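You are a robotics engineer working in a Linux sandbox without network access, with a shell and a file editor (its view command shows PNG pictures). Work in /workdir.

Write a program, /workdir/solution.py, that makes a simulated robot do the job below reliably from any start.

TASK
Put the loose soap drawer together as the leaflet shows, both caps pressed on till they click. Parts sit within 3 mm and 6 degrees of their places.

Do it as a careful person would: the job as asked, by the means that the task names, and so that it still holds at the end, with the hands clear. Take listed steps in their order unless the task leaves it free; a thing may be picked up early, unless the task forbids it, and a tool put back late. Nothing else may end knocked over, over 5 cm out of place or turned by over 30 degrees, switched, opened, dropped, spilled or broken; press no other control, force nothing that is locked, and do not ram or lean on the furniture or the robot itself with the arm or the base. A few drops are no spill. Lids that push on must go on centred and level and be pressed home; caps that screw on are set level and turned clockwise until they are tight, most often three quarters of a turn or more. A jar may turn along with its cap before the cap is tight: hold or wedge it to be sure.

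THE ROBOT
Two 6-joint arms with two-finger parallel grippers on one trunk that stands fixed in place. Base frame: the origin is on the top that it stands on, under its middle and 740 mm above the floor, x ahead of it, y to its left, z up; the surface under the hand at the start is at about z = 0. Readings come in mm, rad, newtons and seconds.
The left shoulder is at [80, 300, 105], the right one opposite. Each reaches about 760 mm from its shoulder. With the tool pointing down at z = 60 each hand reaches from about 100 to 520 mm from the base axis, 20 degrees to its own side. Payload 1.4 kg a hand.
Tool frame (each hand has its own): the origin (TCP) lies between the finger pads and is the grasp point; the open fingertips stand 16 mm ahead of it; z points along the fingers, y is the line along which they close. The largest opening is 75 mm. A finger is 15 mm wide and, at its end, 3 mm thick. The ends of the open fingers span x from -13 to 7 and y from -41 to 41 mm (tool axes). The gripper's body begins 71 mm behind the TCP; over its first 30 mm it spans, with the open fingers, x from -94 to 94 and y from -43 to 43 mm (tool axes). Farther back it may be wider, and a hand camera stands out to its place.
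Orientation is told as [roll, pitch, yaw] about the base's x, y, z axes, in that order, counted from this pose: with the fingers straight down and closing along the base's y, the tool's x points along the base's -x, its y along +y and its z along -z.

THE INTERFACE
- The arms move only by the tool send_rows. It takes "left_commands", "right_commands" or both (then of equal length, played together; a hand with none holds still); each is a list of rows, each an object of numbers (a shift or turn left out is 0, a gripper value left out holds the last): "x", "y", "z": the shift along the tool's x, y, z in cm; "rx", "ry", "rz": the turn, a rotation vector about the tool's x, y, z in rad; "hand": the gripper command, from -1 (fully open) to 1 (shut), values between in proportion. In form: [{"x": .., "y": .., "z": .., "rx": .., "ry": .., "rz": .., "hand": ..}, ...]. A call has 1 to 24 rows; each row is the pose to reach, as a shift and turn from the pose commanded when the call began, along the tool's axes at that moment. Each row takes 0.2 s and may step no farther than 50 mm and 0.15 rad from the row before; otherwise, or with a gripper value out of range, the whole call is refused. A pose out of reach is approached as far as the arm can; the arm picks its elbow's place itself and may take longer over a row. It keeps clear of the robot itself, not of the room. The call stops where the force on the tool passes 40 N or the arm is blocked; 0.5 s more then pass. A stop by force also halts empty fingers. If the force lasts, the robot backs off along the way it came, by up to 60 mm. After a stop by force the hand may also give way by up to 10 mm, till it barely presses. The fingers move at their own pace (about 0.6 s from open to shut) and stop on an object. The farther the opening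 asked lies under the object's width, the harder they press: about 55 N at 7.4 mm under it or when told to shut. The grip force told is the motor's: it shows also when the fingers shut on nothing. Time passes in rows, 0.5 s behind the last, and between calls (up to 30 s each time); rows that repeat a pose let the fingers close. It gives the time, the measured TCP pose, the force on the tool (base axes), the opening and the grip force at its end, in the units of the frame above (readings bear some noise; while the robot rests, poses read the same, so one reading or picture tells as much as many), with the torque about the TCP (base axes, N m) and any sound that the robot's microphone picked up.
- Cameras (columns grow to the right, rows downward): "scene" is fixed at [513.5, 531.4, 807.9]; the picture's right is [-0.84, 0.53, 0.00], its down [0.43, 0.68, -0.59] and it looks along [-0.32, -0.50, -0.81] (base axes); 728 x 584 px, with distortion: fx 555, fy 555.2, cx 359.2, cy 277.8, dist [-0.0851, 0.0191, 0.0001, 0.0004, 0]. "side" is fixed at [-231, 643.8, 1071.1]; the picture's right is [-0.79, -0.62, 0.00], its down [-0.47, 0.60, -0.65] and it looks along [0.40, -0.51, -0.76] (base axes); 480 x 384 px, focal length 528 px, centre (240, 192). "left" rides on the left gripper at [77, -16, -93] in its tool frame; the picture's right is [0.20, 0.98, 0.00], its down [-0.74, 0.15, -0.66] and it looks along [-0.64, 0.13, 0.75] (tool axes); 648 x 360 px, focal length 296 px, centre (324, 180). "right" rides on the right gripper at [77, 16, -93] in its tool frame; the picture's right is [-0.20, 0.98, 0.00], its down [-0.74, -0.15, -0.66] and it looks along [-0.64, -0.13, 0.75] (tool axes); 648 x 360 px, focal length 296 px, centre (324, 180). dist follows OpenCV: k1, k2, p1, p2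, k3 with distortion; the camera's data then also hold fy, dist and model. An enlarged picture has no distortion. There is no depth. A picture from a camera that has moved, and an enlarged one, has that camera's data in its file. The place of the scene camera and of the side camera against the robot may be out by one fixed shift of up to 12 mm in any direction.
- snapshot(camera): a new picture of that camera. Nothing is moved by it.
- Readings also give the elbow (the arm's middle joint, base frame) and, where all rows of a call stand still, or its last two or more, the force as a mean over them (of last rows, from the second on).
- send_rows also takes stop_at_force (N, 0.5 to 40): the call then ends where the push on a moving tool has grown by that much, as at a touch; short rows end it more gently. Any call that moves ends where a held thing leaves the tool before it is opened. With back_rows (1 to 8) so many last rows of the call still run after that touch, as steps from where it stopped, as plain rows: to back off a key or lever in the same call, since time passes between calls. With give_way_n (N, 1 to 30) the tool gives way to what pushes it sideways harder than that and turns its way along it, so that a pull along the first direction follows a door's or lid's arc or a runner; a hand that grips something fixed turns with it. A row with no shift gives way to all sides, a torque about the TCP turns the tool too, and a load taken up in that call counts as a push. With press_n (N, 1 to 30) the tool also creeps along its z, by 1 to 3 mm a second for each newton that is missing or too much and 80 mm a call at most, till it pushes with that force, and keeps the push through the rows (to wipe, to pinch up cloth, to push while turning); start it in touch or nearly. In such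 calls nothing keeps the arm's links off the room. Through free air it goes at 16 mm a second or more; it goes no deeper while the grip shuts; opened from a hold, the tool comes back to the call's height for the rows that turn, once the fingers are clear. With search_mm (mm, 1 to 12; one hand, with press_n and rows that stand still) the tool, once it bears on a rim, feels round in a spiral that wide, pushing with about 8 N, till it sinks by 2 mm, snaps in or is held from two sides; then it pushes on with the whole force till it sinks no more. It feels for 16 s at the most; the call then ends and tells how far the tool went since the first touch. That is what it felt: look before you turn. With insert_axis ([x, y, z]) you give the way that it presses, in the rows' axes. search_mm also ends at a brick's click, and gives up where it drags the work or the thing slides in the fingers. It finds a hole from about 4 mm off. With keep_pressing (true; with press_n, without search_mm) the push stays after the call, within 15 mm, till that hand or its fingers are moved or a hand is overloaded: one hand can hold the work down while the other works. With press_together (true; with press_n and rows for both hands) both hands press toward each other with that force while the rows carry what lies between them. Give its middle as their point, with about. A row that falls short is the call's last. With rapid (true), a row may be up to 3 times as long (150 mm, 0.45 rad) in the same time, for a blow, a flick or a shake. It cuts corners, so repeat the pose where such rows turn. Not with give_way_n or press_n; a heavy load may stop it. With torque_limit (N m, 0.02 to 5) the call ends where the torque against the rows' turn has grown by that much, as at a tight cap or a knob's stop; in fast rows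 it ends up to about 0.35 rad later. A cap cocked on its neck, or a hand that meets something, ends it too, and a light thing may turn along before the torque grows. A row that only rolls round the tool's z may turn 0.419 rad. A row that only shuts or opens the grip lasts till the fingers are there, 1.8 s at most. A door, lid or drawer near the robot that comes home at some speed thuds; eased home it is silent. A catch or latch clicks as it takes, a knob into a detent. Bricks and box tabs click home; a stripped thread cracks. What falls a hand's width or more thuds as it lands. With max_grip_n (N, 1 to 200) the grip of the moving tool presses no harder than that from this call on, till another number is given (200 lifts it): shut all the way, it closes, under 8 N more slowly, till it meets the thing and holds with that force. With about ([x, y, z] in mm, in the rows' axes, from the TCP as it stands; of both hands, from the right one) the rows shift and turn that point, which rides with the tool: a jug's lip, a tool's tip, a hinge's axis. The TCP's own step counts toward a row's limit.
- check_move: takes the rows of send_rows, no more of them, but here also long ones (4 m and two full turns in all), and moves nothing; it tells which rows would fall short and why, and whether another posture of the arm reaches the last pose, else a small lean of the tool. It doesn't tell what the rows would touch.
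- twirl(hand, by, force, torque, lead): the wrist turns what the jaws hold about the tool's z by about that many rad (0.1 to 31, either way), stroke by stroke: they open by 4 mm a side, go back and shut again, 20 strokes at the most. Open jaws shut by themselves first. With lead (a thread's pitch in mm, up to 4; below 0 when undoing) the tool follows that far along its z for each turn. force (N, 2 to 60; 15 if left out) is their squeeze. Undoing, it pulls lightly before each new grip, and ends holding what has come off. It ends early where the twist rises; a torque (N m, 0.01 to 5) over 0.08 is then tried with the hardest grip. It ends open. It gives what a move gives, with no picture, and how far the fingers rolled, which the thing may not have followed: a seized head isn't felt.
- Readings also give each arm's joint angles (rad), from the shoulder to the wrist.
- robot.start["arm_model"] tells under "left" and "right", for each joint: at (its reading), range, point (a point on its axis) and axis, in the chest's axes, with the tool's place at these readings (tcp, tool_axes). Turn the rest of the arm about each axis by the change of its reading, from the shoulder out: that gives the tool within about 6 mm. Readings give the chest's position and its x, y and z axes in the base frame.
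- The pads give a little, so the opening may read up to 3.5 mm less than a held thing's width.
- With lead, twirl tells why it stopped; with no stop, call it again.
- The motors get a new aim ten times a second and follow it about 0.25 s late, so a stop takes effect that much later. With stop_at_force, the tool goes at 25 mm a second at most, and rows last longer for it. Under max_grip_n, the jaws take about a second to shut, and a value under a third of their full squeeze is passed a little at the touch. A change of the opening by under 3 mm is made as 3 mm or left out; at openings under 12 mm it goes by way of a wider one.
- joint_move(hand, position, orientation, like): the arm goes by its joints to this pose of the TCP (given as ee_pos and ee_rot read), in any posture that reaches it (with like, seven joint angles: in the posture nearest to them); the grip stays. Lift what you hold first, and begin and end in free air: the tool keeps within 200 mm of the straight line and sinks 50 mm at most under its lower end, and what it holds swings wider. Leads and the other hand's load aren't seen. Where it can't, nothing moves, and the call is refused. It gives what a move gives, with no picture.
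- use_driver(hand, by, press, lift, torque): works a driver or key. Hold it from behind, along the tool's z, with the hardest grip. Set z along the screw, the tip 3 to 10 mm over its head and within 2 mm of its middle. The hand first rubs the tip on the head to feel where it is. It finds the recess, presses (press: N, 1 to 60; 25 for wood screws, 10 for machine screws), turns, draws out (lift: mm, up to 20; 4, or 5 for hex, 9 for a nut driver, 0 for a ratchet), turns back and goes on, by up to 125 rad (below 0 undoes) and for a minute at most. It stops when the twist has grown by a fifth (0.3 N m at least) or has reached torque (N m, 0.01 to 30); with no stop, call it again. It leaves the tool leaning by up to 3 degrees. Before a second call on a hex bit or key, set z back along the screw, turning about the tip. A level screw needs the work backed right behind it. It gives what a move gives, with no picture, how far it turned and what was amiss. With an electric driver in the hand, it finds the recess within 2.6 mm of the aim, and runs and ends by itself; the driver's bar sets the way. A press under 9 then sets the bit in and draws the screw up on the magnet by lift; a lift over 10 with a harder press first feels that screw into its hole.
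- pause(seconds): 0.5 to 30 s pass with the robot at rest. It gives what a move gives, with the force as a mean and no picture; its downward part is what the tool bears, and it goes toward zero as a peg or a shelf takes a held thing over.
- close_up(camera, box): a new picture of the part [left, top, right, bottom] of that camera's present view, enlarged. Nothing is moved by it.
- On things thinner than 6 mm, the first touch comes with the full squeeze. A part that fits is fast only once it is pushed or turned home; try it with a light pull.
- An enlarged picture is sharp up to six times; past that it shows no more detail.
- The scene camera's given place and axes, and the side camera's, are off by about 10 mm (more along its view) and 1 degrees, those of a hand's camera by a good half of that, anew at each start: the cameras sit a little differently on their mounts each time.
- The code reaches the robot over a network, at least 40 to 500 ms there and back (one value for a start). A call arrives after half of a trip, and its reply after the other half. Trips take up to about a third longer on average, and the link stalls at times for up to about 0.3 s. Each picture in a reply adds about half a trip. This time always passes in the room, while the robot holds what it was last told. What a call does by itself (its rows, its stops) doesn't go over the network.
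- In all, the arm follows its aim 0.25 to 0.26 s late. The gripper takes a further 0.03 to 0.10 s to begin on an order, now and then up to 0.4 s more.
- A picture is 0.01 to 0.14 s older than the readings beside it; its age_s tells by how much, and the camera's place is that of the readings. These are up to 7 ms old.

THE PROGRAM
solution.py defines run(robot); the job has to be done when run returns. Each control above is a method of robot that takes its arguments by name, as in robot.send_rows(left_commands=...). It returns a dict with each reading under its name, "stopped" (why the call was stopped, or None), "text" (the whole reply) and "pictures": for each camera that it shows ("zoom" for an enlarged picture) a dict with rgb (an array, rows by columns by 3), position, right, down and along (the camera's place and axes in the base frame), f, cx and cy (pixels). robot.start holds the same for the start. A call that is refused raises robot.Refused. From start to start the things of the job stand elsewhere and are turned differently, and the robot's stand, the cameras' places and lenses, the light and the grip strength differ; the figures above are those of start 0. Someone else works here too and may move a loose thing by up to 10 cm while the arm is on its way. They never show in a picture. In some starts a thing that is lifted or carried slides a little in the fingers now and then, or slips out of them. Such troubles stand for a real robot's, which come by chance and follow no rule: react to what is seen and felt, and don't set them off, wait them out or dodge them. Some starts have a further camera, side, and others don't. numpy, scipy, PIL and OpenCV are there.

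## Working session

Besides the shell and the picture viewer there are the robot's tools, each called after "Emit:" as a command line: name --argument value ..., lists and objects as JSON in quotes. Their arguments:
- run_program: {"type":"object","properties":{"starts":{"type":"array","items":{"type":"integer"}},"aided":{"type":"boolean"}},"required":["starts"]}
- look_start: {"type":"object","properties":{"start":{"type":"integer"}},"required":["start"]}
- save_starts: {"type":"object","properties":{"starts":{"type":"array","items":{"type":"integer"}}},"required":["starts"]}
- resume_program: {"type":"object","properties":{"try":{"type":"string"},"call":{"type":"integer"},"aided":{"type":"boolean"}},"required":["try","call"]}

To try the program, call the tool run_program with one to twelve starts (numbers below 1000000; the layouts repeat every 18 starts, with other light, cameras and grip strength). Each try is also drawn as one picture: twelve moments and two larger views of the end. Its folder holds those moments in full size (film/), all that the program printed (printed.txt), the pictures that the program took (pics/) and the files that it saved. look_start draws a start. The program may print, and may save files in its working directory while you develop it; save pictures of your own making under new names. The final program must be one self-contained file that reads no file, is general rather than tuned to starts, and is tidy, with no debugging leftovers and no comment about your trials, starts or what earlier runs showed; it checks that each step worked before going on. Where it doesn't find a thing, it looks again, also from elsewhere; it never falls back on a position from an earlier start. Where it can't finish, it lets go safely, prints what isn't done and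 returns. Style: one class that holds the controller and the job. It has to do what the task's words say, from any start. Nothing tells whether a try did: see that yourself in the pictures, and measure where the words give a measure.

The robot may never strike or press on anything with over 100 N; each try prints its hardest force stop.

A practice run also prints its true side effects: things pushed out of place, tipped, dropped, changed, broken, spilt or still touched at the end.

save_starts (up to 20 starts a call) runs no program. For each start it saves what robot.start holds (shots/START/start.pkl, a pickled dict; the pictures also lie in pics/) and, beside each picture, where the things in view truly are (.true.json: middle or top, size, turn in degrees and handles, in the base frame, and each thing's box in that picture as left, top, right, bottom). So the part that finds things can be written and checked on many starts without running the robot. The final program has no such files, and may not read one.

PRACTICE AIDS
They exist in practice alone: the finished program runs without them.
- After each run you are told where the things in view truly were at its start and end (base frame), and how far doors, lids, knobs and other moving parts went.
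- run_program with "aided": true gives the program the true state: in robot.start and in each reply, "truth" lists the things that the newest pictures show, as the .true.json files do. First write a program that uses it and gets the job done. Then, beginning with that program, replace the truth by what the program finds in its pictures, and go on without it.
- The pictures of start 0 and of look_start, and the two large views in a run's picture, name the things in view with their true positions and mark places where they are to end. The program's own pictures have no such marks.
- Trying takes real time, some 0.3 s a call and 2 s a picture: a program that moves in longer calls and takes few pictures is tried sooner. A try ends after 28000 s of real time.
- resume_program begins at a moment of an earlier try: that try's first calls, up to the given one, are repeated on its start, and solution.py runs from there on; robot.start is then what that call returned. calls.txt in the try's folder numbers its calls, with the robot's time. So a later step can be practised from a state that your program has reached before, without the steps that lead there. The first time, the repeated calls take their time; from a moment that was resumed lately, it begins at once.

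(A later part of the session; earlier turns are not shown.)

```bash
cd /workdir && cat src/h_find.py
```

```text
    # ------------------------------------------------------------ finding the parts

    def forget(self, item):
        item.last, item.views, item.clicked = self.middle(self.world.pop(item.name)), None, False
        self.seated.discard(item.name)

    @staticmethod
    def middle(thing):
        return apply(thing.pose, thing.form.middle[None])[0]

    def find_parts(self, views):
        """Finds the missing parts, with more views of the least seen places as long as it takes."""
        for lap in range(8):
            for item in sorted(self.missing(), key=lambda item: -item.form.radius):
                frames = locate(views, item.form, self.scene())
                if len(frames):
                    thing = identify(item, views, self.scene(), frames)
                    if thing.score > 0.5 and thing.count > 40:
                        self.world[item.name] = thing
            if not self.missing():
                return
            views += self.look_about(views, self.missing()[lap % len(self.missing())].last, lap)
        raise Setback("not found: " + ", ".join(item.name for item in self.missing()))

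    def look_about(self, views, last, lap):
        """Two views of spots that the views so far show least, first those near where a part was last."""
        drawer = self.world["drawer"].pose
        spots = CHANCE.uniform([120, -450, 100], [580, 450, 100], (1500, 3))
        local = apply(inverse(drawer), spots)
        spots[:, 2] = np.where((np.abs(local[:, :2]) < [90, 70]).all(1), 30, 20)
        free = clearance(np.c_[spots, 0 * spots[:, :1]][:, None], self.scene(), 5) > 4
        spots, local = spots[free], local[free]
        away = np.maximum(np.abs(local[:, :2]) - [140, 330], 0) if last is None else spots[:, :2] - last[:2]
        fresh = []
        for _ in range(2):
            count = np.zeros(len(spots))
            for seen in views + fresh:
                pixel, depth = project(seen, spots)
                hit = cast(self.scene() + blockers(seen), seen.camera.pose[:3, 3], pixel_rays(seen, pixel))[0]
                count += in_frame(seen, pixel) & (hit > depth) & (depth > 30)
            cost = np.minimum(count, 3) + np.linalg.norm(away, axis=1) / (40 + 50 * lap) + CHANCE.random(len(spots))
            spot = spots[cost.argmin()]
            arm = self.arms[int(spot[1] + CHANCE.normal() * 120 < 0)]
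            if not self.other(arm).held:
                self.park(self.other(arm))
            if not arm.held and self.look_from(arm, spot[None], 200, 380, lambda eyes: CHANCE.random(len(eyes)), opening=0):
                fresh.append(self.glance(arm))
        return fresh

    def review(self, views, but):
        """Forgets the loose parts that are no longer where they were."""
        for item in self.parts:
            thing = self.world.get(item.name)
            if thing and item is not but and item.name not in self.seated and not self.holder(item):
                if contradicted(views, thing, self.scene(item.name)):
                    trial = body(item.name, item.form, thing.pose, spread(1.5, 2))
                    fit(frozen(views), [trial], self.scene())
                    if trial.score < 0.35 or item.form.colour in HUES:
                        self.forget(item)

    def inspect(self, item):
        """Looks closely at a loose part, from new sides until its pose and its way round are clear."""
        views, ways = [], []
        for lap in range(5):
            thing, known = self.world[item.name], self.scene(item.name)
            middle = self.middle(thing)
            points = middle + 0.6 * (CHANCE.choice(apply(thing.pose, item.balls[:, :3]), 5) - middle)
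            near = 110 + 1.1 * item.form.radius

            def judge(eyes):
                sight = unit(eyes - middle)
                alike = np.max([sight @ way for way in ways] + [0.4 + 0 * sight[:, 0]], axis=0)
                return 4 * alike + 1.5 * sight[:, 2] + np.linalg.norm(eyes - middle, axis=1) / 200

            for arm in sorted(self.arms, key=lambda arm: np.linalg.norm(arm.base[:3, 3] - middle) * CHANCE.uniform(1, 1.2 + lap)):
                if self.look_from(arm, points, near, near + 130, judge, item.name, opening=0):
                    whole = self.glance(arm)
                    views.append(self.shoot(whole, middle, item.form.radius + 12))
                    ways.append(unit(whole.camera.pose[:3, 3] - middle))
                    self.review([whole], item)
                    break
            if len(views) < 2:
                continue
            frames = np.concatenate([thing.pose[None], locate(views, item.form, known)[:3]])
            found = identify(item, views, known, frames)
            if contradicted(views, found, known) or (found.score < 0.45 and len(views) > 2):
                break
            self.world[item.name] = found
            if found.score > 0.55 and (found.lead > 12 or lap == 4):
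                item.views = views
                return
        self.forget(item)
        raise Setback(f"the {item.name} is not as it seemed")

    def measure(self, item, views, doubt, marks):
        """Fits a part and the cameras to the views, and brings the hands' poses and the hold up to date."""
        thing, arm = self.world[item.name], self.holder(item)
        start, cameras = thing.pose, [(seen.camera, seen.camera.pose) for seen in views]
        thing.benefit = SHADE
        for wide in (0, 1, 2.5) if arm else (0, 1):
            thing.pose, thing.doubt = start, unspun(doubt, item, start)
            for camera, frame in cameras:
                camera.pose = frame
            if wide:
                thing.doubt = unspun(doubt + spread(4 * wide, 6 * wide), item, start)
                search(views, thing, [thing], self.scene())
                thing.doubt = unspun(doubt + spread(1, 2), item, thing.pose)
            fit(views, [thing] + marks, self.scene())
            thing.doubt = None
            if thing.count > 30 and thing.score > (0.5 if wide else 0.62):
                break
        else:
            thing.pose = start
            raise Setback(f"the {item.name} is not seen where it should be")
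        for camera, _ in cameras:
            self.follow(camera)
        if arm:
            arm.held.hold = inverse(thing.pose) @ self.tool(arm)
        return np.linalg.norm(apply(thing.pose, item.balls[:, :3]) - apply(start, item.balls[:, :3]), axis=1).max()

    def close_views(self, item, names, most=2):
        """Enlarged views of where a part goes in, by those of the cameras that show it best."""
        thing, lenses = self.world[item.name], [self.lens(name) for name in names]
        sites = apply(thing.pose, item.sites + 8 * EZ)
        points, views = apply(thing.pose, item.balls[:, :3]), []
        radius = 36 if len(sites) > 1 else max(item.form.radius + 14, 30)
        if np.ptp(sites, axis=0).max() < 60:
            sites, radius, most = sites.mean(0, keepdims=True), radius + np.linalg.norm(sites[0] - sites[-1]) / 4, most + 1
        for site in sites:
            near = points[np.linalg.norm(points - site, axis=1) < radius]
            shares = [self.shows(lens, near, item.name) for lens in lenses]
            ranks = np.argsort([-share * (1.0 if lens.camera.arm else 0.6) for share, lens in zip(shares, lenses)])
            views += [self.shoot(lenses[index], site, radius) for index in ranks[:most] if shares[index] > 0.2]
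        return views
```

```bash
cd /workdir && cat src/i_job.py
```

```text
    # ------------------------------------------------------------ choosing a way

    def seat_of(self, item):
        return self.world[item.host].pose @ item.seat

    def best_way(self, item, options, least):
        """The cheapest way to a part's seat from one of the options: an arm, its holds, their widths and costs.

        The part is seated straight away, or by the other hand, or after it is set down and taken anew."""
        obstacles, seat = self.scene(item.name) + [OUTSIDE], self.seat_of(item)
        best = Record(cost=np.inf)

        def offer(cost, arm, index, step, *details):
            nonlocal best
            if cost < best.cost:
                best = Record(cost=cost, arm=arm, index=index, step=step, details=details)

        def offer_put(arm, holds, widths, costs, goal, step):
            some = np.flatnonzero(costs < best.cost - 0.5)
            if len(some):
                cost, early = put_costs(arm, item, holds[some], widths[some], goal, obstacles, least)
                cost += costs[some, None] + item.setbacks * CHANCE.random(cost.shape) + early * (step == self.set_down)
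                index, twin = np.unravel_index(cost.argmin(), cost.shape)
                offer(cost[index, twin], arm, some[index], step, goal @ item.symmetry[twin], early[index, twin])

        for option in options:
            offer_put(*option, seat, self.insert)
        floor = min(costs.min() for *_, costs in options)
        if best.cost < floor + 4.5:
            return best
        ends = {arm.hand: put_costs(arm, item, item.grips, item.widths, seat, obstacles)[0].min(1) for arm in self.arms}
        for arm, holds, widths, costs in options:
            taker = self.other(arm)
            onward = ends[taker.hand] + item.costs + 2.5
            for index in np.argsort(costs)[:30]:
                if costs[index] + onward.min() > best.cost - 0.5:
                    break
                cost = costs[index] + partner_costs(item, arm, holds[index], widths[index], taker, onward)
                for grip, twin in list(zip(*np.unravel_index(np.argsort(cost, axis=None), cost.shape)))[:3]:
                    if cost[grip, twin] < best.cost - 0.2:
                        hold = item.symmetry[twin] @ item.grips[grip]
                        station = meeting(arm, taker, inverse(holds[index]) @ hold, obstacles)
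                        if station is not None:
                            offer(cost[grip, twin], arm, index, self.hand_over, station, hold, item.widths[grip])
        if best.cost > floor + 6:
            for place in resting_places(item, item.rests, self.world["drawer"].pose, obstacles, 24):
                onward = min((pick_costs(arm, item, place, obstacles, np.isfinite(ends[arm.hand])).min(1)
                              + ends[arm.hand]).min() for arm in self.arms)
                for arm, holds, widths, costs in options:
                    offer_put(arm, holds, widths, costs + min(onward, 16) + 2.5, place, self.set_down)
        if best.cost == np.inf:
            raise Setback(f"there is no way to bring the {item.name} to its seat")
        return best

    # ------------------------------------------------------------ handling a part

    def pick_up(self, item):
        thing, obstacles = self.world[item.name], self.scene(item.name) + [OUTSIDE]
        costs = [pick_costs(arm, item, thing.pose, obstacles) for arm in self.arms]
        costs = [cost + item.setbacks * CHANCE.random(cost.shape) for cost in costs]
        if not np.isfinite(costs).any():
            return self.drag(item)
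        way = self.best_way(item, [(arm, item.grips, item.widths, cost.min(1)) for arm, cost in zip(self.arms, costs)], 1.5)
        twin = costs[way.arm is self.arms[1]][way.index].argmin()
        self.take(way.arm, item, item.symmetry[twin] @ item.grips[way.index], item.widths[way.index])
        self.lift(way.arm)

    def lift(self, arm):
        """Raises a held part straight up until it is clear of what is round it."""
        item, heights = arm.held.item, np.arange(LIFT, 80, 5)
        balls = placed(shifted(self.world[item.name].pose, np.outer(heights, EZ)), item.balls)
        room = clearance(balls, self.scene(item.name), 5)
        self.back_off(arm, heights[np.argmax(room - 0.03 * heights)] * EZ, pace=5, stop_at_force=25)

    def take(self, arm, item, grip, width):
        """Closes a hand on a part that lies somewhere or is in the other hand."""
        thing, giver, inspected = self.world[item.name], self.holder(item), bool(item.views)
        self.travel(arm, joints_for(arm, hovering(arm, thing.pose @ grip)), min(width + PICK_GAP, WIDEST))
        item.views, item.clicked = None, False
        for back in (HOVER / 3, 0):
            if giver:
                lens, marks = self.lens(arm.hand), self.bodies(giver)[:2]
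                views = frozen([self.shoot(self.lens(giver.hand), self.middle(thing), item.form.radius + 10)]) * bool(back)
                for seen in views:
                    seen.camera.arm = None
            else:
                lens, marks = self.glance(arm) if back else self.lens(arm.hand), self.landmarks()
                views = [lens] * bool(back)
            views.append(self.shoot(lens, (thing.pose @ grip @ pose(PAD * EZ))[:3, 3], min(item.form.radius + 14, 55)))
            if self.measure(item, views, spread(1.2, 1.5) if inspected or giver else spread(2, 3), marks) > 7 and not giver:
                raise Setback(f"the {item.name} has moved")
            if not back:
                self.settle(arm, thing.pose @ grip @ pose(-HOVER / 4 * EZ), 1.6)
            self.glide(arm, thing.pose @ grip @ pose(-back * EZ), 5, stop_at_force=10)
            if self.miss(arm, thing.pose @ grip @ pose(-back * EZ)) > 4.5:
                raise Setback(f"the {arm.hand} hand has met something on its way to the {item.name}")
        self.settle(arm, thing.pose @ grip, 1.3)
        self.set_fingers(arm, 0)
        if not max(width - 4.5, 0.3 * width) < arm.width < width + 2.5:
            self.set_fingers(arm, min(width + PICK_GAP, WIDEST))
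            raise Setback(f"the {arm.hand} hand has not got hold of the {item.name}")
        off = inverse(grip) @ inverse(thing.pose) @ self.tool(arm)
        hold = grip @ pose(off[:3, 3] * [1, 0, 1], turn(turn_vector(off) * EY))
        arm.held = Record(item=item, width=width, hold=hold, setbacks=item.setbacks)

    def let_go(self, arm, shift):
        width, arm.held = arm.held.width, None
        self.set_fingers(arm, min(width + DROP_GAP, WIDEST))
        self.back_off(arm, shift)

    def hand_over(self, giver, item, station, grip, width):
        taker = self.other(giver)
        self.park(taker)
        self.travel(giver, joints_for(giver, station))
        self.take(taker, item, grip, width)
        self.let_go(giver, -HOVER * self.tool(giver)[:3, 2])
        self.park(giver)

    def set_down(self, arm, item, place, early):
        """Lays a part down in the open."""
        self.travel(arm, joints_for(arm, shifted(place, 35 * EZ) @ arm.held.hold))
        lens = self.glance(arm)
        self.carry(arm)
        zoom = self.shoot(lens, self.middle(self.world[item.name]), item.form.radius + 10)
        with suppress(Setback):
            self.measure(item, [lens, zoom], spread(1.5, 2.5), self.landmarks())
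        self.glide(arm, shifted(place, 8 * EZ) @ arm.held.hold, stop_at_force=10)
        self.glide(arm, shifted(place, (early - 1.5) * EZ) @ arm.held.hold, 2, touching=True, stop_at_force=5)
        self.let_go(arm, 35 * EZ)

    def put_aside(self, arm):
        """Lays down a part that cannot be brought to its seat as it is held."""
        item, ways = arm.held.item, []
        obstacles, level = self.scene(item.name) + [OUTSIDE], levelled(item.form, self.world[item.name].pose)[0]
        for place in resting_places(item, np.array([*item.rests, level[:3, :3]]), self.world["drawer"].pose, obstacles, 60):
            cost, early = put_costs(arm, item, arm.held.hold[None], np.array([arm.held.width]), place, obstacles, -0.5)
            ways.append((cost.min(), place @ item.symmetry[cost.argmin()], early.flat[cost.argmin()]))
        cost, *way = min(ways, key=lambda way: way[0], default=[np.inf])
        if cost == np.inf:
            raise Setback(f"there is no place to lay the {item.name} down")
        self.set_down(arm, item, *way)

    def watch(self, arm, item, seat):
        """Brings the other hand's camera to where it sees a part go in, from another side than the arm's own."""
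        sites = apply(seat, item.sites + (item.entry + 3) * EZ)
        own = unit((self.tool(arm) @ arm.mount)[:3, 3] - sites.mean(0))
        other, near = self.other(arm), 130 + 0.5 * np.ptp(sites, axis=0).max()

        def judge(eyes):
            sight = unit(eyes - sites.mean(0))
            return 3 * np.abs(sight @ own) + sight[:, 2] + np.linalg.norm(eyes - sites.mean(0), axis=1) / 150

        points = np.repeat(sites, 3, axis=0) + CHANCE.normal(size=(3 * len(sites), 3)) * [5, 5, 1]
        if self.look_from(other, points, near, near + 150, judge, item.name, (0.45, 1.3), 0):
            self.glance(other)
        return [arm.hand, other.hand, *self.fixed]

    def offset(self, item, goal):
        """How far a part is to the side of a pose, at its foot and by a third at its crown."""
        frame, points = self.world[item.name].pose, np.vstack([item.sites, item.crown / 3])
        return np.linalg.norm((apply(frame, points) - apply(goal, points))[:, :2], axis=1).max()

    def height(self, item, seat):
        return self.world[item.name].pose[2, 3] - seat[2, 3]

    def insert(self, arm, item, seat, early):
        """Lines the held part up over its seat by sight, lowers it in and lets go."""
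        self.travel(arm, joints_for(arm, shifted(seat, (max(item.entry, 40) + 10) * EZ) @ arm.held.hold))
        self.glance(arm)
        self.carry(arm)
        cameras = self.watch(arm, item, seat)
        self.measure(item, self.close_views(item, cameras), spread(2, 3), self.landmarks())
        self.glide(arm, shifted(seat, (item.entry + 7) * EZ) @ arm.held.hold, 5, stop_at_force=10)
        self.measure(item, self.close_views(item, cameras), spread(0.8, 1), self.landmarks())
        clicks = self.clicks
        self.lower(arm, item, seat, early or 3.5 * item.cap, cameras)
        for force in (16, 30) if item.cap and not early else ():
            if self.clicks == clicks:
                self.push(arm, self.height(item, seat), force)
        item.clicked = self.clicks > clicks
        self.let_go(arm, 40 * EZ)
        self.world[item.name].pose = seat
        views = self.close_views(item, cameras)
        self.measure(item, views, spread(1.5, 2), self.landmarks())
        item.views = views if len({seen.camera.name for seen in views}) > 1 else None

    def lower(self, arm, item, seat, floor, cameras):
        """Lowers a part past its rims to a height. Where it is caught, it is raised a little and lined up anew."""
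        caught = 0
        while caught < 6:
            rim = max((rim for rim in item.rims if floor < rim < self.height(item, seat) + 2.5), default=None)
            for lap in range(0 if rim is None else 6):
                if self.offset(item, seat) < 0.7 + 0.15 * lap and self.height(item, seat) < rim + 6:
                    break
                self.glide(arm, shifted(seat, (rim + 2.5) * EZ) @ arm.held.hold, 3, stop_at_force=8)
            goal = floor if rim is None else max(rim - 5, floor)
            self.glide(arm, shifted(seat, goal * EZ) @ arm.held.hold, 4 if rim is None else 2,
                       touching=True, stop_at_force=8 + 2 * caught)
            if self.height(item, seat) > goal + 2.5 and not (item.cap and self.height(item, seat) < 6.5):
                caught += 1
                self.back_off(arm, 4 * EZ)
                self.measure(item, self.close_views(item, cameras), spread(1.2, 2), self.landmarks())
            elif goal == floor:
                return
        if self.height(item, seat) > min(item.rims) - 2:
            raise Setback(f"the {item.name} does not go in")

    def push(self, arm, gap, force):
        """Pushes straight down across a gap until the soft arm bears with a force."""
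        self.back_off(arm, -(gap + 0.7 * force + 3) * EZ, pace=2.5, touching=True, stop_at_force=force)

    def poise(self, item, spot, shift):
        """Brings the shut fingertips of the better placed hand just over a spot on a part. Gives that hand's arm."""
        obstacles, item.views = self.scene(item.name) + [OUTSIDE], None
        choices = [(cost.min(), index, tools[cost.argmin()])
                   for index, (tools, cost) in enumerate(press_poses(arm, spot, shift, obstacles) for arm in self.arms)]
        cost, index, tool = min(choices, key=lambda choice: choice[0])
        if cost == np.inf:
            raise Setback(f"the {item.name} cannot be reached")
        arm = self.arms[index]
        self.travel(arm, joints_for(arm, shifted(tool, 25 * EZ)), 0)
        self.glance(arm)
        self.glide(arm, shifted(tool, 8 * EZ), stop_at_force=10)
        self.settle(arm, shifted(tool, 6 * EZ), 1.3)
        return arm

    def press(self, item, proud):
        """Presses a part that stands proud of its seat home."""
        thing, clicks = self.world[item.name], self.clicks
        arm = self.poise(item, apply(thing.pose, item.crown[None])[0], 0 * EZ)
        self.push(arm, proud + 6, 30 if item.cap else 6 + 6 * item.presses)
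        item.clicked = item.cap and self.clicks > clicks
        thing.pose = shifted(thing.pose, -proud * EZ)
        self.back_off(arm, (proud + 30) * EZ)

    def drag(self, item):
        """Draws a part that cannot be taken where it lies toward the open, with the fingertips on top of it."""
        thing, middle = self.world[item.name], self.middle(self.world[item.name])
        lowest = apply(thing.pose, item.balls[:, :3])[:, 2].min()
        around = [other for other in self.scene(item.name) if other.name not in SURFACES[:1 + (lowest > BOARD_TOP - 4)]]
        shifts = 32 * spins(24)[:, :3, 0]
        room = [clearance(placed(shifted(thing.pose, share * shifts), item.balls), around, 20) for share in (0.15, 0.5, 1)]
        remote = np.linalg.norm(middle + shifts - [300, 0, 0], axis=1)
        shift = shifts[np.argmax(np.dot([4, 2, 1], room) - 0.15 * remote + 2 * item.setbacks * CHANCE.random(len(shifts)))]
        depth = cast([thing], middle + 200 * EZ, -EZ[None])[0][0]
        arm = self.poise(item, middle + (200 - min(depth, 200)) * EZ, shift)
        self.push(arm, 6, 4)
        self.glide(arm, shifted(self.tool(arm), shift - 4 * EZ), 4, touching=True, stop_at_force=15)
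        thing.pose = shifted(thing.pose, 0.7 * shift)
        self.back_off(arm, 40 * EZ)

    def misfit(self, item):
        """How far a part stands proud of its seat, how far to the side of it, and by how many degrees it is turned."""
        frames, seat = self.world[item.name].pose @ item.symmetry, self.seat_of(item)
        cosine = (np.einsum("nij,ij->n", frames[:, :3, :3], seat[:3, :3]) - 1) / 2
        frame = frames[cosine.argmax()]
        cosine = frame[:3, 2] @ seat[:3, 2] if item.round else cosine.max()
        shift = (apply(frame, item.form.middle[None]) - apply(seat, item.form.middle[None]))[0]
        return shift[2], np.linalg.norm(shift[:2]), np.degrees(np.arccos(min(cosine, 1)))

    def sits(self, item):
        """Whether a part's last views show it in its seat about as well as anywhere. If so, it is taken to be there."""
        thing, (proud, aside, turned) = self.world[item.name], self.misfit(item)
        if np.hypot(proud, aside) > 6 or turned > 9 or (item.cap and item.presses < 2):
            return False
        seated = body(item.name, item.form, self.seat_of(item), item.play)
        seated.benefit = thing.benefit
        fit(frozen(item.views), [seated], self.scene(item.name) + [seated])
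        if seated.score > thing.score - 0.06 or (np.hypot(proud, aside) < 1.6 and turned < 3):
            self.world[item.name] = body(item.name, item.form, seated.pose)
            return True
        return False

    # ------------------------------------------------------------ the job

    def advance(self, item):
        """Takes the next step with a part."""
        arm = self.holder(item)
        if arm and item.setbacks > arm.held.setbacks + 2:
            self.put_aside(arm)
        elif arm:
            way = self.best_way(item, [(arm, arm.held.hold[None], np.array([arm.held.width]), np.zeros(1))], -0.5)
            way.step(arm, item, *way.details)
        elif item.clicked:
            self.world[item.name].pose = self.seat_of(item)
            self.seated.add(item.name)
        elif self.missing():
            for each in self.arms:
                self.park(each)
            self.find_parts([self.shoot(self.lens(name)) for name in self.fixed])
        elif not item.views:
            self.inspect(item)
        elif self.sits(item):
            self.seated.add(item.name)
        else:
            proud, aside, turned = self.misfit(item)
            item.presses += 1
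            if -3 < proud < min(item.rims) - 2 and aside < 4 and turned < 8 and item.presses < 4:
                self.press(item, max(proud, 0))
            else:
                item.presses = 0
                self.pick_up(item)

    def get_clear(self):
        """Draws the hands back from whatever they are close to."""
        for arm in sorted(self.arms, key=lambda arm: bool(arm.held)):
            if clearance(arm_balls(arm, arm.joints, arm.width, self.load(arm)), self.obstacles(arm), 20) > 12:
                continue
            if arm.held:
                self.lift(arm)
            else:
                self.back_off(arm, -30 * self.tool(arm)[:3, 2], stop_at_force=15)

    def attempt(self, step, *details):
        """Takes a step and tells whether it worked. After a setback the hands are drawn clear."""
        try:
            step(*details)
            return True
        except Setback as setback:
            print(setback)
        try:
            self.get_clear()
        except Setback as setback:
            print(setback)
        return False

    def assemble(self, item):
        """Works on a part until it sits or has given too much trouble. Tells whether it sits."""
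        for _ in range(70):
            if item.name in self.seated or item.setbacks > 14:
                break
            item.setbacks += not self.attempt(self.advance, item)
        return item.name in self.seated

    def check_all(self):
        """Looks into the drawer with both hands' cameras, and takes up again what is no longer in its seat."""
        points, views = apply(self.world["drawer"].pose, CHANCE.uniform([-95, -70, 60], [90, 70, 70], (12, 3))), []
        for arm in self.arms:
            if self.look_from(arm, points, 220, 340, steep=(1.0, 1.45), opening=0):
                views.append(self.shoot(self.glance(arm), points.mean(0), 115))
        for item in self.parts:
            thing, known = self.world[item.name], self.scene(item.name)
            found = body(item.name, item.form, thing.pose, unspun(spread(2, 2), item, thing.pose))
            found.benefit = SHADE
            fit(frozen(views), [found], known + [found])
            moved = np.linalg.norm(self.middle(found) - self.middle(thing))
            if moved > 3 or (found.count > 40 and found.score < 0.45):
                self.seated.discard(item.name)
                item.views, item.clicked = None, False

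    def run(self):
        if any(self.attempt(self.survey) for _ in range(3)):
            for lap in range(3):
                if not all(self.assemble(item) for item in self.parts) or lap == 2:
                    break
                if self.attempt(self.check_all) and len(self.seated) == len(self.parts):
                    break
        for arm in self.arms:
            if arm.held:
                any(self.attempt(self.put_aside, arm) for _ in range(3))
            any(self.attempt(self.park, arm) for _ in range(3))
        undone = [item.name for item in self.parts if item.name not in self.seated]
        print("Not done: " + ", ".join(undone) if undone else "The soap drawer is put together.")


def run(robot):
    SoapDrawerJob(robot).run()
```

```bash
cd /workdir; ls dev runs; cat dev/build.sh dev/b.sh dev/tail_log.py dev/tail_a.py dev/ed.py dev/ld.py dev/w.py; ls runs/020_start180 | head -50
```

```text
dev:
P.pkl
__pycache__
b.sh
build.sh
c1.py
c2.py
cal0.py
cal1.py
cal2.py
cal3.py
core.py
ed.py
fin.py
fr.py
fr2.py
fr3.py
fr4.py
fr5.py
kin.py
ld.py
lib.py
m0.py
m1.py
m2.py
mini.py
mont.py
o1.txt
o2.txt
par.py
pl0.py
pl1.py
rect.py
self.pkl
self0.py
self1.py
self2.py
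sv.py
sv2.py
t.py
tail_a.py
tail_f.py
tail_log.py
tail_p.py
tail_survey.py
w.py

runs:
002_start1
003_start13
004_start13
006_start13
006_start3
006_start4
007_start1
007_start10
007_start11
007_start12
007_start13
007_start14
007_start17
007_start4
007_start7
007_start9
008_start10
008_start4
008_start9
009_start13
009_start36
009_start37
009_start38
009_start41
009_start42
009_start43
009_start44
009_start48
009_start50
009_start51
009_start53
010_start3
010_start4
011_start3
011_start4
012_start3
013_start3
013_start31
013_start4
013_start9
014_start4
015_start10
015_start3
015_start4
015_start8
016_start3
016_start4
017_start10
017_start3
017_start4
017_start8
018_start3
019_start10
019_start3
019_start4
019_start8
020_start180
020_start181
020_start182
020_start183
020_start184
020_start185
020_start186
020_start188
#!/bin/bash
# usage: build.sh tail.py  -> solution.py = src/*.py + tail
cd /workdir; python - "$@" <<'PY'
import sys,glob
out=''
for f in sorted(glob.glob('src/*.py')):
    t=open(f).read().strip('\n')
    out+=('' if not out else '\n\n' if t.startswith('    ') else '\n\n\n')+t
out+='\n'
if len(sys.argv)>1: out+='\n\n'+open(sys.argv[1]).read()
open('solution.py','w').write(out); compile(out,'solution.py','exec')
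open('dev/lib.py','w').write(out)
PY
#!/bin/bash
cd /workdir; cat dev/tail_log.py dev/tail_$1.py > /tmp/tail.py; dev/build.sh; cp dev/lib.py /tmp/lib.py; dev/build.sh /tmp/tail.py; cp /tmp/lib.py dev/lib.py
import pickle, time, os, traceback
np.set_printoptions(precision=2,suppress=True,linewidth=200)
LOG=Record(depth=0,n=0,job=None,save=True)
def _draw(seen,things,scene):
    im=np.clip(seen.rgb,0,255).astype(np.uint8).copy()
    for t in things:
        l=outline(seen,t,scene,pitch=6,most=1500)
        if len(l.index)<3: continue
        for p in l.pixel:
            q=np.round(p).astype(int); im[q[1],q[0]:q[0]+2]=(255,255,0) if t is things[0] else (255,0,0)
    return cv2.resize(im,(648,int(648*im.shape[0]/im.shape[1])))
def _mont(I,name):
    if not I: return
    h=max(i.shape[0] for i in I); I=[np.pad(i,((0,h-i.shape[0]),(0,0),(0,0))) for i in I]
    while len(I)%2: I.append(0*I[0])
    cv2.imwrite(name,np.vstack([np.hstack(I[k:k+2]) for k in range(0,len(I),2)])[:,:,::-1],[cv2.IMWRITE_JPEG_QUALITY,88])
_print=print; _out=open('log.txt','w')
def P(*a): _print(f"{LOG.job.reply['clock']:6.1f}#{LOG.calls}"+' '*LOG.depth,*a,flush=True,file=_out)
def print(*a):
    P('SETBACK' if isinstance(a[0],Exception) else 'PRINT',*a); _print(f"{LOG.job.reply['clock']:.0f}",str(a[0])[:70]) if LOG.said<8 else 0; LOG.said+=1
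LOG.said=0
def dump(name,*things):
    def pack(x):
        if isinstance(x,list): return [pack(y) for y in x]
        if isinstance(x,Record) and hasattr(x,'rgb'): return Record(**{**vars(x),'rgb':x.rgb.astype(np.float16)})
        return x
    pickle.dump(pack(list(things)),open(name+'.pkl','wb'))
def D(job,F):
    F=inverse(job.world['drawer'].pose)@F; return f"{F[:3,3].round(1)}{np.degrees(turn_vector(F)).round(1)}"
def wrap(name,before=None,after=None):
    f=getattr(SoapDrawerJob,name)
    def g(self,*a,**k):
        if before: before(self,*a,**k)
        LOG.depth+=1
        try: r=f(self,*a,**k)
        except Setback as e:
            LOG.depth-=1
            if name=='measure': _m(self,None,*a,**k)
            raise
        LOG.depth-=1
        if after: after(self,r,*a,**k)
        return r
    setattr(SoapDrawerJob,name,g)
def _m(job,r,item,views,doubt,marks):
    t=job.world[item.name]; LOG.n+=1
    P(f'm{LOG.n}',''.join(v.camera.name[:2]+' ' for v in views),f'{t.score:.2f}/{t.count}','moved',r and round(r,1),D(job,t.pose),[round(float(getattr(v.camera,"score",0)),2) for v in views])
    if r is None: dump(f'm{LOG.n}',item.name,views,doubt,marks,job.world)
    if LOG.save: _mont([_draw(v,[t]+marks,job.scene()) for v in views],f'm{LOG.n}.jpg')
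wrap('measure',None,_m)
wrap('best_way',None,lambda j,r,item,*a: P('way',item.name,r.arm.hand,r.step.__name__,f'{r.cost:.1f}',r.details[1] if len(r.details)==2 else ''))
wrap('take',lambda j,arm,item,grip,w: P('take',arm.hand,item.name,grip[:3,3].round(),grip[:3,2],w),lambda j,r,arm,*a: P('got',arm.width))
for _n in ('insert','set_down','hand_over','lower','push','let_go','press','get_clear','drag','put_aside','check_all'):
    wrap(_n,(lambda n: lambda j,*a,**k: P(n))(_n)); getattr(SoapDrawerJob,_n).__name__=_n
wrap('inspect',None,lambda j,r,item: P('inspected',item.name,D(j,j.world[item.name].pose),round(j.world[item.name].score,2),np.round(j.world[item.name].lead)))
wrap('forget',lambda j,item: P('forget',item.name))
wrap('look_about',lambda j,v,l,lap: P('look_about',[i.name for i in j.missing()]))
def _g(j,r,arm,goal,*a,**k):
    s=step_to(j.tool(arm),goal)
    if LOG.glides or r: P('glide',arm.hand[0],s[:3].round(1),np.degrees(s[3:]).round(1),'F',np.array(j.reply[arm.hand+'_contact_force']),D(j,j.world[arm.held.item.name].pose) if arm.held else '',k or '',(j.reply['stopped'] or '')[:70])
wrap('glide',None,_g)
_ident=identify
def identify(item,views,known,frames):
    r=_ident(item,views,known,frames)
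    if len(views)<7 and LOG.save:
        LOG.n+=1; P(f'i{LOG.n}',item.name,f'{r.score:.2f}/{r.count} lead {r.lead:.0f}'); _mont([_draw(v,[r],known+[r]) for v in views],f'm{LOG.n}.jpg')
    return r
class Counted:
    def __init__(s,r): s.r=r; s.start=r.start; s.Refused=r.Refused; LOG.calls=0; s.keys=set(r.start)
    def __getattr__(s,n):
        f=getattr(s.r,n)
        def g(**k):
            out=f(**k); LOG.calls+=1
            new=[l for l in out['text'].splitlines() if not l.startswith(('clock','left','right','chest','stopped','truth','picture','zoom')) and l.strip()]
            if new and n=='send_rows': P('TEXT',new[:3])
            return out
        return g
def checkpoint(job,name):
    d={k:v for k,v in vars(job).items() if k not in('robot','reply','parts','pictures')}
    d['items']=[{k:getattr(p,k) for k in('setbacks','last','clicked','presses')} for p in job.parts]; d['calls']=LOG.calls
    pickle.dump(d,open(name+'.pkl','wb'))
wrap('assemble',lambda j,item: checkpoint(j,'ck_'+item.name.split()[0]))
wrap('survey',None,lambda j,r: P('surveyed',[(i.name[:6],round(float(j.world[i.name].score),2)) for i in j.parts if i.name in j.world]))
LOG.glides=True
wrap('sits',None,lambda j,r,item: r and P('SITS',item.name,D(j,j.world[item.name].pose)))
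_travel=SoapDrawerJob.travel
def travel(self,arm,goal,*a,**k):
    try: return _travel(self,arm,goal,*a,**k)
    except Setback as e: P('travel',arm.hand,e,goal,arm.joints,[l for l in self.reply['text'].splitlines() if not l.startswith(('clock','left_','right_','chest'))]); raise
SoapDrawerJob.travel=travel
wrap('glance',None,lambda j,r,arm: P('glance',arm.hand[0],f'{r.camera.score:.2f}/{r.camera.count}',np.round(step_to(tool_at(arm,arm.joints),j.tool(arm))[:3],1)))
wrap('misfit',None,lambda j,r,item: r[1]<20 and P('misfit',item.name,np.round(r,1)))
wrap('find_parts',lambda j,views: dump(f'fp{LOG.calls}',views,j.world))
wrap('best_way',lambda j,item,*a: checkpoint(j,f'bw{LOG.calls}'))
wrap('check_all',None,lambda j,r: P('checked',[i.name for i in j.parts if i.name not in j.seated]))
def begin(robot):
    LOG.job=job=SoapDrawerJob(Counted(robot)); return job
def run(robot):
    job=begin(robot)
    try: job.run()
    except Exception: P(traceback.format_exc()); _print(traceback.format_exc()[-500:])
    _print('seated',len(job.seated),'cpu',round(time.process_time()))
def sub(f,*pairs):
    s=open(f).read()
    for a,b in zip(pairs[::2],pairs[1::2]):
        assert a in s,(f,a)
        s=s.replace(a,b)
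    open(f,'w').write(s)
def cut(f,a,b,new):
    s=open(f).read(); i=s.index(a); j=s.index(b,i) if b else len(s); open(f,'w').write(s[:i]+new+s[j:])
import sys,pickle,glob,time; sys.path.insert(0,'/workdir/dev')
from lib import *
import lib, __main__; sys.modules["solution"]=lib
np.set_printoptions(precision=2,suppress=True,linewidth=220)
def load(f):
    x=pickle.load(open(f,'rb'))
    def up(x):
        if isinstance(x,list): [up(y) for y in x]
        elif isinstance(x,Record) and hasattr(x,'rgb'): x.rgb=x.rgb.astype(np.float32)
    up(x); return x
def draw(seen,things,scene,w=648):
    im=np.clip(seen.rgb,0,255).astype(np.uint8).copy()
    for t in things:
        l=outline(seen,t,scene,pitch=6,most=1500)
        if len(l.index)<3: continue
        for p in l.pixel:
            q=np.round(p).astype(int); im[q[1],q[0]:q[0]+2]=(255,255,0) if t is things[0] else (255,0,0)
    return cv2.resize(im,(w,int(w*im.shape[0]/im.shape[1])))
def mont(I,name,c=2):
    h=max(i.shape[0] for i in I); I=[np.pad(i,((0,h-i.shape[0]),(0,0),(0,0))) for i in I]
    while len(I)%c: I.append(0*I[0])
    cv2.imwrite(name,np.vstack([np.hstack(I[k:k+c]) for k in range(0,len(I),c)])[:,:,::-1],[cv2.IMWRITE_JPEG_QUALITY,88])
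def D(world,F):
    F=inverse(world['drawer'].pose)@F; return f"{F[:3,3].round(1)}{np.degrees(turn_vector(F)).round(1)}"
from ld import *
def job_from(f):
    d=pickle.load(open(f,'rb')); job=SoapDrawerJob.__new__(SoapDrawerJob); vars(job).update(d); job.parts=kit_parts()
    for p,s in zip(job.parts,d['items']): vars(p).update(s)
    for a in job.arms:
        if a.held: a.held.item=next(p for p in job.parts if p.name==a.held.item.name)
    return job
if __name__=='__main__':
    job=job_from(sys.argv[1])
    for n,t in job.world.items(): print(n,SoapDrawerJob.middle(t).round(),D(job.world,t.pose),round(float(getattr(t,'score',0)),2))
bw100.pkl
bw110.pkl
bw123.pkl
bw157.pkl
bw166.pkl
calls.txt
ck_liquid.pkl
ck_long.pkl
film.png
fp171.pkl
fp21.pkl
log.txt
m1.jpg
m10.jpg
m11.jpg
m12.jpg
m13.jpg
m14.jpg
m15.jpg
m16.jpg
m17.jpg
m18.jpg
m19.jpg
m2.jpg
m20.jpg
m21.jpg
m22.jpg
m23.jpg
m24.jpg
m25.jpg
m26.jpg
m27.jpg
m28.jpg
m29.jpg
m3.jpg
m30.jpg
m31.jpg
m32.jpg
m33.jpg
m34.jpg
m35.jpg
m36.jpg
m37.jpg
m38.jpg
m39.jpg
m4.jpg
m40.jpg
m41.jpg
m42.jpg
m43.jpg
```

```bash
cd /workdir && for s in 181 182; do echo == $s; grep -E "SETBACK|PRINT|SITS|surveyed|checked|travel|forget|look_about| way |drag|put_aside" runs/020_start$s/log.txt | cut -c1-230; done
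```

```text
== 181
  45.2#21 surveyed [('long d', 0.77), ('liquid', 0.68), ('short ', 0.71), ('soften', 0.84), ('siphon', 0.77), ('prewas', 0.63), ('releas', 0.7), ('level ', 0.88), ('front ', 0.88)]
  81.0#28   way long divider left insert 0.7 0.0
  97.5#37   way long divider left insert 0.4 0.0
 125.6#60  SITS long divider [ -0.2 -11.8   4.2][-0.1 -0.1  0. ]
 137.2#67   way liquid gate left insert 0.8 0.0
 163.6#79   way liquid gate left insert 0.5 0.0
 171.1#81   forget liquid gate
 171.1#81   travel left the liquid gate has slipped from the left hand [-0.6   0.23  1.52  1.32 -0.14 -0.96] [-0.6   0.16  1.54  1.33 -0.14 -0.96] ["left joints allow a turn about the tool's z of: [1.047, -3.142]", 'stopped in row
 171.1#81  SETBACK the liquid gate has slipped from the left hand
 175.7#84   look_about ['liquid gate']
 199.8#97   way liquid gate left insert 5.7 0.0
 220.2#108   way liquid gate left insert 1.0 0.0
 247.7#131  SITS liquid gate [50.1 31.1  4.3][-0.  -0.  -0.2]
 259.7#138   way short divider left insert 0.7 0.0
 273.3#147   way short divider left insert 0.4 0.0
 305.5#168  SITS short divider [-22.2 -43.    4.1][-0.  -0.   0.3]
 316.6#175   way softener cup left insert 0.8 0.0
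 331.8#185   way softener cup left insert 0.5 0.0
 362.1#211  SITS softener cup [ 38.3 -44.    4. ][-0.1  0.  -0.1]
 373.5#218   way siphon cap left hand_over 3.9 
 397.1#230   way siphon cap left hand_over 3.2 
 424.6#244   way siphon cap right insert 0.6 0.0
 476.1#275   way prewash sieve right insert 0.9 0.0
 482.2#276   travel right the right arm has no free way [ 0.44 -0.43  2.21  1.26 -0.05 -0.35] [ 0.32 -0.59  2.32  1.25  0.24  1.06] ["left joints allow a turn about the tool's z of: [2.269, -2.269]"]
 482.2#276  SETBACK the right arm has no free way
 482.2#276   way prewash sieve right insert 1.0 0.0
 482.2#276   travel right the right arm has no free way [ 0.43 -0.42  2.21  1.28 -0.09 -0.61] [ 0.32 -0.59  2.32  1.25  0.24  1.06] ["left joints allow a turn about the tool's z of: [2.269, -2.269]"]
 482.2#276  SETBACK the right arm has no free way
 482.2#276   way prewash sieve right insert 1.5 0.0
 499.4#285   way prewash sieve right insert 2.6 0.0
 539.0#313  SITS prewash sieve [-56.7 -43.4   4. ][-0.  -0.   0.2]
 551.5#319   way release catch left insert 1.1 0.0
 578.7#333   way release catch left insert 0.7 0.0
 647.0#363   way level float left insert 0.5 0.0
 647.0#363   travel left the left arm has no free way [ 0.1  -0.41  2.33  1.25  0.    0.55] [ 0.18 -0.09  2.16  1.43 -0.32 -1.07] ["left joints allow a turn about the tool's z of: [0.873, -3.491]"]
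 647.0#363  SETBACK the left arm has no free way
 647.0#363   way level float left insert 1.0 0.0
 647.0#363   travel left the left arm has no free way [ 0.2  -0.48  2.37  1.29  0.    0.97] [ 0.18 -0.09  2.16  1.43 -0.32 -1.07] ["left joints allow a turn about the tool's z of: [0.873, -3.491]"]
 647.0#363  SETBACK the left arm has no free way
 647.0#363   way level float left insert 0.9 0.0
 674.2#374   way level float left insert 0.5 0.0
 697.4#392  SITS level float [-30.3  31.9   3.9][0. 0. 0.]
 716.8#402   way front panel right set_down 6.3 0.0
 727.7#406  SETBACK the front panel has moved
 744.2#416   way front panel right set_down 7.0 0.0
 762.1#426   way front panel right set_down 6.3 0.0
 787.1#440   way front panel right insert 3.2 0.0
 802.3#449   way front panel right insert 2.6 0.0
 872.7#501  SITS front panel [-94.6   0.    0.5][-0.   0.1  0.2]
 882.1#507 checked []
 891.2#509 PRINT The soap drawer is put together.
== 182
  45.4#21   look_about ['release catch']
  86.9#27 surveyed [('long d', 0.84), ('liquid', 0.68), ('short ', 0.72), ('soften', 0.78), ('siphon', 0.65), ('prewas', 0.7), ('releas', 0.52), ('level ', 0.87), ('front ', 0.9)]
 100.3#34   way long divider left insert 1.0 0.0
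 118.8#44   way long divider left insert 0.8 0.0
 142.8#66  SITS long divider [ -0.3 -12.    4.2][0. 0. 0.]
 153.2#72   way liquid gate left insert 1.3 0.0
 168.5#81   way liquid gate left insert 0.8 0.0
 194.0#104  SITS liquid gate [50. 31.  4.][ 0.  -0.1  0.3]
 205.0#110   way short divider left insert 1.3 0.0
 222.3#119   way short divider left insert 0.6 0.0
 261.5#147  SITS short divider [-22.3 -43.    4. ][-0. -0. -0.]
 270.9#153   way softener cup right insert 1.5 0.0
 297.6#164   way softener cup right insert 0.6 0.0
 330.1#189  SITS softener cup [ 37.7 -44.4   4.1][ 0.1  0.  -0.3]
 342.1#196   way siphon cap right hand_over 4.5 
 358.3#205   way siphon cap right hand_over 3.8 
 392.6#220   way siphon cap left insert 1.0 0.0
 446.5#249   way prewash sieve right insert 0.7 0.0
 468.9#260   way prewash sieve right insert 0.4 0.0
 498.9#280  SITS prewash sieve [-57.4 -43.5   3.9][-0.  -0.   0.2]
 528.8#295   forget release catch
 528.8#295  SETBACK the release catch is not as it seemed
 546.3#302   look_about ['release catch']
 553.5#306   look_about ['release catch']
 563.9#310   look_about ['release catch']
 570.8#314   look_about ['release catch']
 590.7#321   look_about ['release catch']
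 606.5#327   look_about ['release catch']
 621.7#333   look_about ['release catch']
 643.5#340   look_about ['release catch']
 648.5#342  SETBACK not found: release catch
 656.3#346   look_about ['release catch']
 693.5#366   forget release catch
 693.5#366  SETBACK the release catch is not as it seemed
 705.0#371   look_about ['release catch']
 746.8#392   forget release catch
 746.8#392  SETBACK the release catch is not as it seemed
 757.9#397   look_about ['release catch']
 796.2#417   forget release catch
 796.2#417  SETBACK the release catch is not as it seemed
 803.8#421   look_about ['release catch']
 841.7#440   forget release catch
 841.7#440  SETBACK the release catch is not as it seemed
 853.0#445   look_about ['release catch']
 888.7#465   forget release catch
 888.7#465  SETBACK the release catch is not as it seemed
 896.4#469   look_about ['release catch']
 935.4#489   forget release catch
 935.4#489  SETBACK the release catch is not as it seemed
 942.5#493   look_about ['release catch']
 984.2#514   forget release catch
 984.2#514  SETBACK the release catch is not as it seemed
 991.8#518   look_about ['release catch']
1030.8#537   forget release catch
1030.8#537  SETBACK the release catch is not as it seemed
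1034.4#538  travel right the right arm has no free way [ 0.   -0.25  1.4   1.45  0.    0.  ] [-0.32 -0.64  2.41  1.08  0.21  1.61] ["right joints allow a turn about the tool's z of: [4.189, -0.349]"]
1034.4#538  SETBACK the right arm has no free way
1044.2#543   look_about ['release catch']
1063.1#554   way release catch right insert 4.5 3.0
1077.3#563   way release catch right insert 1.7 0.0
1121.8#592   way level float left insert 0.5 0.0
1141.5#602   way level float left insert 0.3 0.0
1166.1#621  SITS level float [-30.5  31.8   4. ][0.  0.  0.1]
1178.5#628   way front panel right insert 2.2 0.0
1188.5#632  SETBACK the front panel has moved
1202.9#640   way front panel right insert 2.8 0.0
1223.7#650   way front panel right insert 1.7 0.0
1267.1#680  SITS front panel [-95.4  -0.2  -0.1][-0.  -0.3 -0.6]
1281.6#687 checked ['liquid gate', 'short divider']
1291.8#693  SITS liquid gate [50.  30.9  4.1][-0.  -0.   0.2]
1301.7#699  SITS short divider [-22.5 -42.9   4.4][-0.  -0.2 -0.1]
1311.1#705 checked []
1321.0#707 PRINT The soap drawer is put together.
```

```bash
cd /workdir && for s in 184 185 188; do echo == $s; grep -E "SETBACK|PRINT|checked|travel|forget|look_about| way |drag|put_aside" runs/020_start$s/log.txt | cut -c1-230; done
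```

```text
== 184
  79.0#27   way long divider left insert 0.8 0.0
  93.5#36   way long divider left insert 0.6 0.0
 148.8#70   way liquid gate left insert 0.7 0.0
 164.1#79   way liquid gate left insert 0.4 0.0
 201.9#107   way short divider left insert 0.8 0.0
 220.9#117   way short divider left insert 0.5 0.0
 263.2#146   way softener cup right insert 5.1 6.0
 287.9#158   way softener cup right insert 3.1 6.0
 345.6#194   way siphon cap right insert 0.7 0.0
 361.9#203   way siphon cap right insert 0.5 0.0
 408.1#234   way prewash sieve right insert 0.6 0.0
 425.4#243   way prewash sieve right insert 0.3 0.0
 434.9#246   forget prewash sieve
 434.9#246   travel right the prewash sieve has slipped from the right hand [0.85 0.2  1.55 1.21 0.04 0.03] [ 0.45 -0.06  1.81  1.16 -0.02 -0.29] ["right joints allow a turn about the tool's z of: [1.745, -2.443]", 'stopped in row
 434.9#246  SETBACK the prewash sieve has slipped from the right hand
 448.6#255   way prewash sieve right insert 1.0 0.0
 469.7#265   way prewash sieve right insert 1.1 0.0
 517.3#295   way release catch right insert 1.3 0.0
 532.1#304   way release catch right insert 0.8 0.0
 581.7#331   way level float left insert 0.4 0.0
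 597.2#340   way level float left insert 0.2 0.0
 650.0#372   way front panel right insert 2.0 0.0
 672.1#383   way front panel right insert 0.9 0.0
 715.2#413 checked []
 728.7#416 PRINT The soap drawer is put together.
== 185
  84.8#27   way long divider left insert 1.5 0.0
 102.8#36   way long divider left insert 1.0 0.0
 106.5#37   forget long divider
 106.5#37   travel left the long divider has slipped from the left hand [-0.77  0.61  0.97  1.4   0.24  0.89] [-0.77  0.62  0.97  1.4   0.25  0.9 ] ["left joints allow a turn about the tool's z of: [3.142, -1.047]", 'stopped in ro
 106.5#37  SETBACK the long divider has slipped from the left hand
 124.4#47  drag
 156.5#61   way long divider left hand_over 5.3 
 182.6#72   way long divider left hand_over 3.2 
 186.4#73   travel left the left arm fell short [-0.69  0.28  1.67  0.7  -0.44  1.  ] [-0.68  0.28  1.67  0.82 -0.38  1.04] ["left joints allow a turn about the tool's z of: [3.142, -1.047]"]
 186.4#73  SETBACK the left arm fell short
 189.2#74   way long divider left hand_over 3.2 
 218.2#89   way long divider right insert 1.4 0.0
 267.2#122   way liquid gate left insert 1.4 0.0
 290.4#132   way liquid gate left insert 0.9 0.0
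 338.8#161   way short divider left insert 1.4 0.0
 355.9#170   way short divider left insert 0.8 0.0
 418.4#202   way softener cup right insert 1.1 0.0
 442.5#212   way softener cup right insert 0.9 0.0
 501.0#248   way siphon cap right hand_over 4.7 
 520.5#257   way siphon cap right hand_over 3.7 
 554.9#271   way siphon cap left insert 1.1 0.0
 603.6#299   way prewash sieve right insert 0.6 0.0
 621.0#308   way prewash sieve right insert 0.4 0.0
 676.8#338   way release catch right insert 2.1 0.0
 700.0#349   way release catch right insert 1.1 0.0
 773.0#380   way level float left insert 0.7 0.0
 797.3#390   way level float left insert 0.4 0.0
 837.9#415   way front panel right insert 2.2 0.0
 853.8#421  SETBACK the front panel has moved
 863.4#424   travel right the right arm fell short [0.11 0.1  1.72 0.8  0.16 0.62] [0.11 0.11 1.68 0.89 0.15 0.63] ["right joints allow a turn about the tool's z of: [2.793, -1.396]"]
 863.4#424  SETBACK the right arm fell short
 873.4#430   way front panel right insert 3.3 0.0
 888.8#436  SETBACK the front panel has moved
 894.6#438   travel right the right arm fell short [0.24 0.21 1.55 0.95 0.06 1.41] [0.24 0.22 1.52 1.04 0.06 1.41] ["right joints allow a turn about the tool's z of: [3.665, -0.524]"]
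 894.6#438  SETBACK the right arm fell short
 925.4#454   way front panel right insert 4.2 0.0
 948.2#464   way front panel right insert 3.4 0.0
1072.1#529 checked []
1083.0#531 PRINT The soap drawer is put together.
== 188
  82.3#28   way long divider left insert 1.0 0.0
 103.3#39   way long divider left insert 0.8 0.0
 142.8#67   way liquid gate left insert 2.7 0.0
 159.8#76   way liquid gate left insert 1.4 0.0
 206.5#108   way short divider left insert 1.5 0.0
 231.9#121   way short divider left insert 0.8 0.0
 286.4#152   way softener cup right insert 1.2 0.0
 309.6#162   way softener cup right insert 0.6 0.0
 352.8#193   way siphon cap left hand_over 5.2 
 366.2#199  SETBACK the siphon cap is not seen where it should be
 379.8#207   way siphon cap left hand_over 5.4 
 396.3#216   way siphon cap left hand_over 3.1 
 425.4#229   way siphon cap right insert 0.9 0.0
 485.3#264   way prewash sieve right insert 0.8 0.0
 506.3#274   way prewash sieve right insert 0.5 0.0
 552.9#302   way release catch right insert 4.0 0.0
 569.4#311   way release catch right insert 2.2 0.0
 636.1#343   way level float left insert 0.5 0.0
 651.4#352   way level float left insert 0.3 0.0
 691.8#378   way front panel right insert 2.1 0.0
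 708.0#387   way front panel right insert 2.2 0.0
 761.9#425 checked ['front panel']
 815.1#451 checked []
 825.3#453 PRINT The soap drawer is put together.
```

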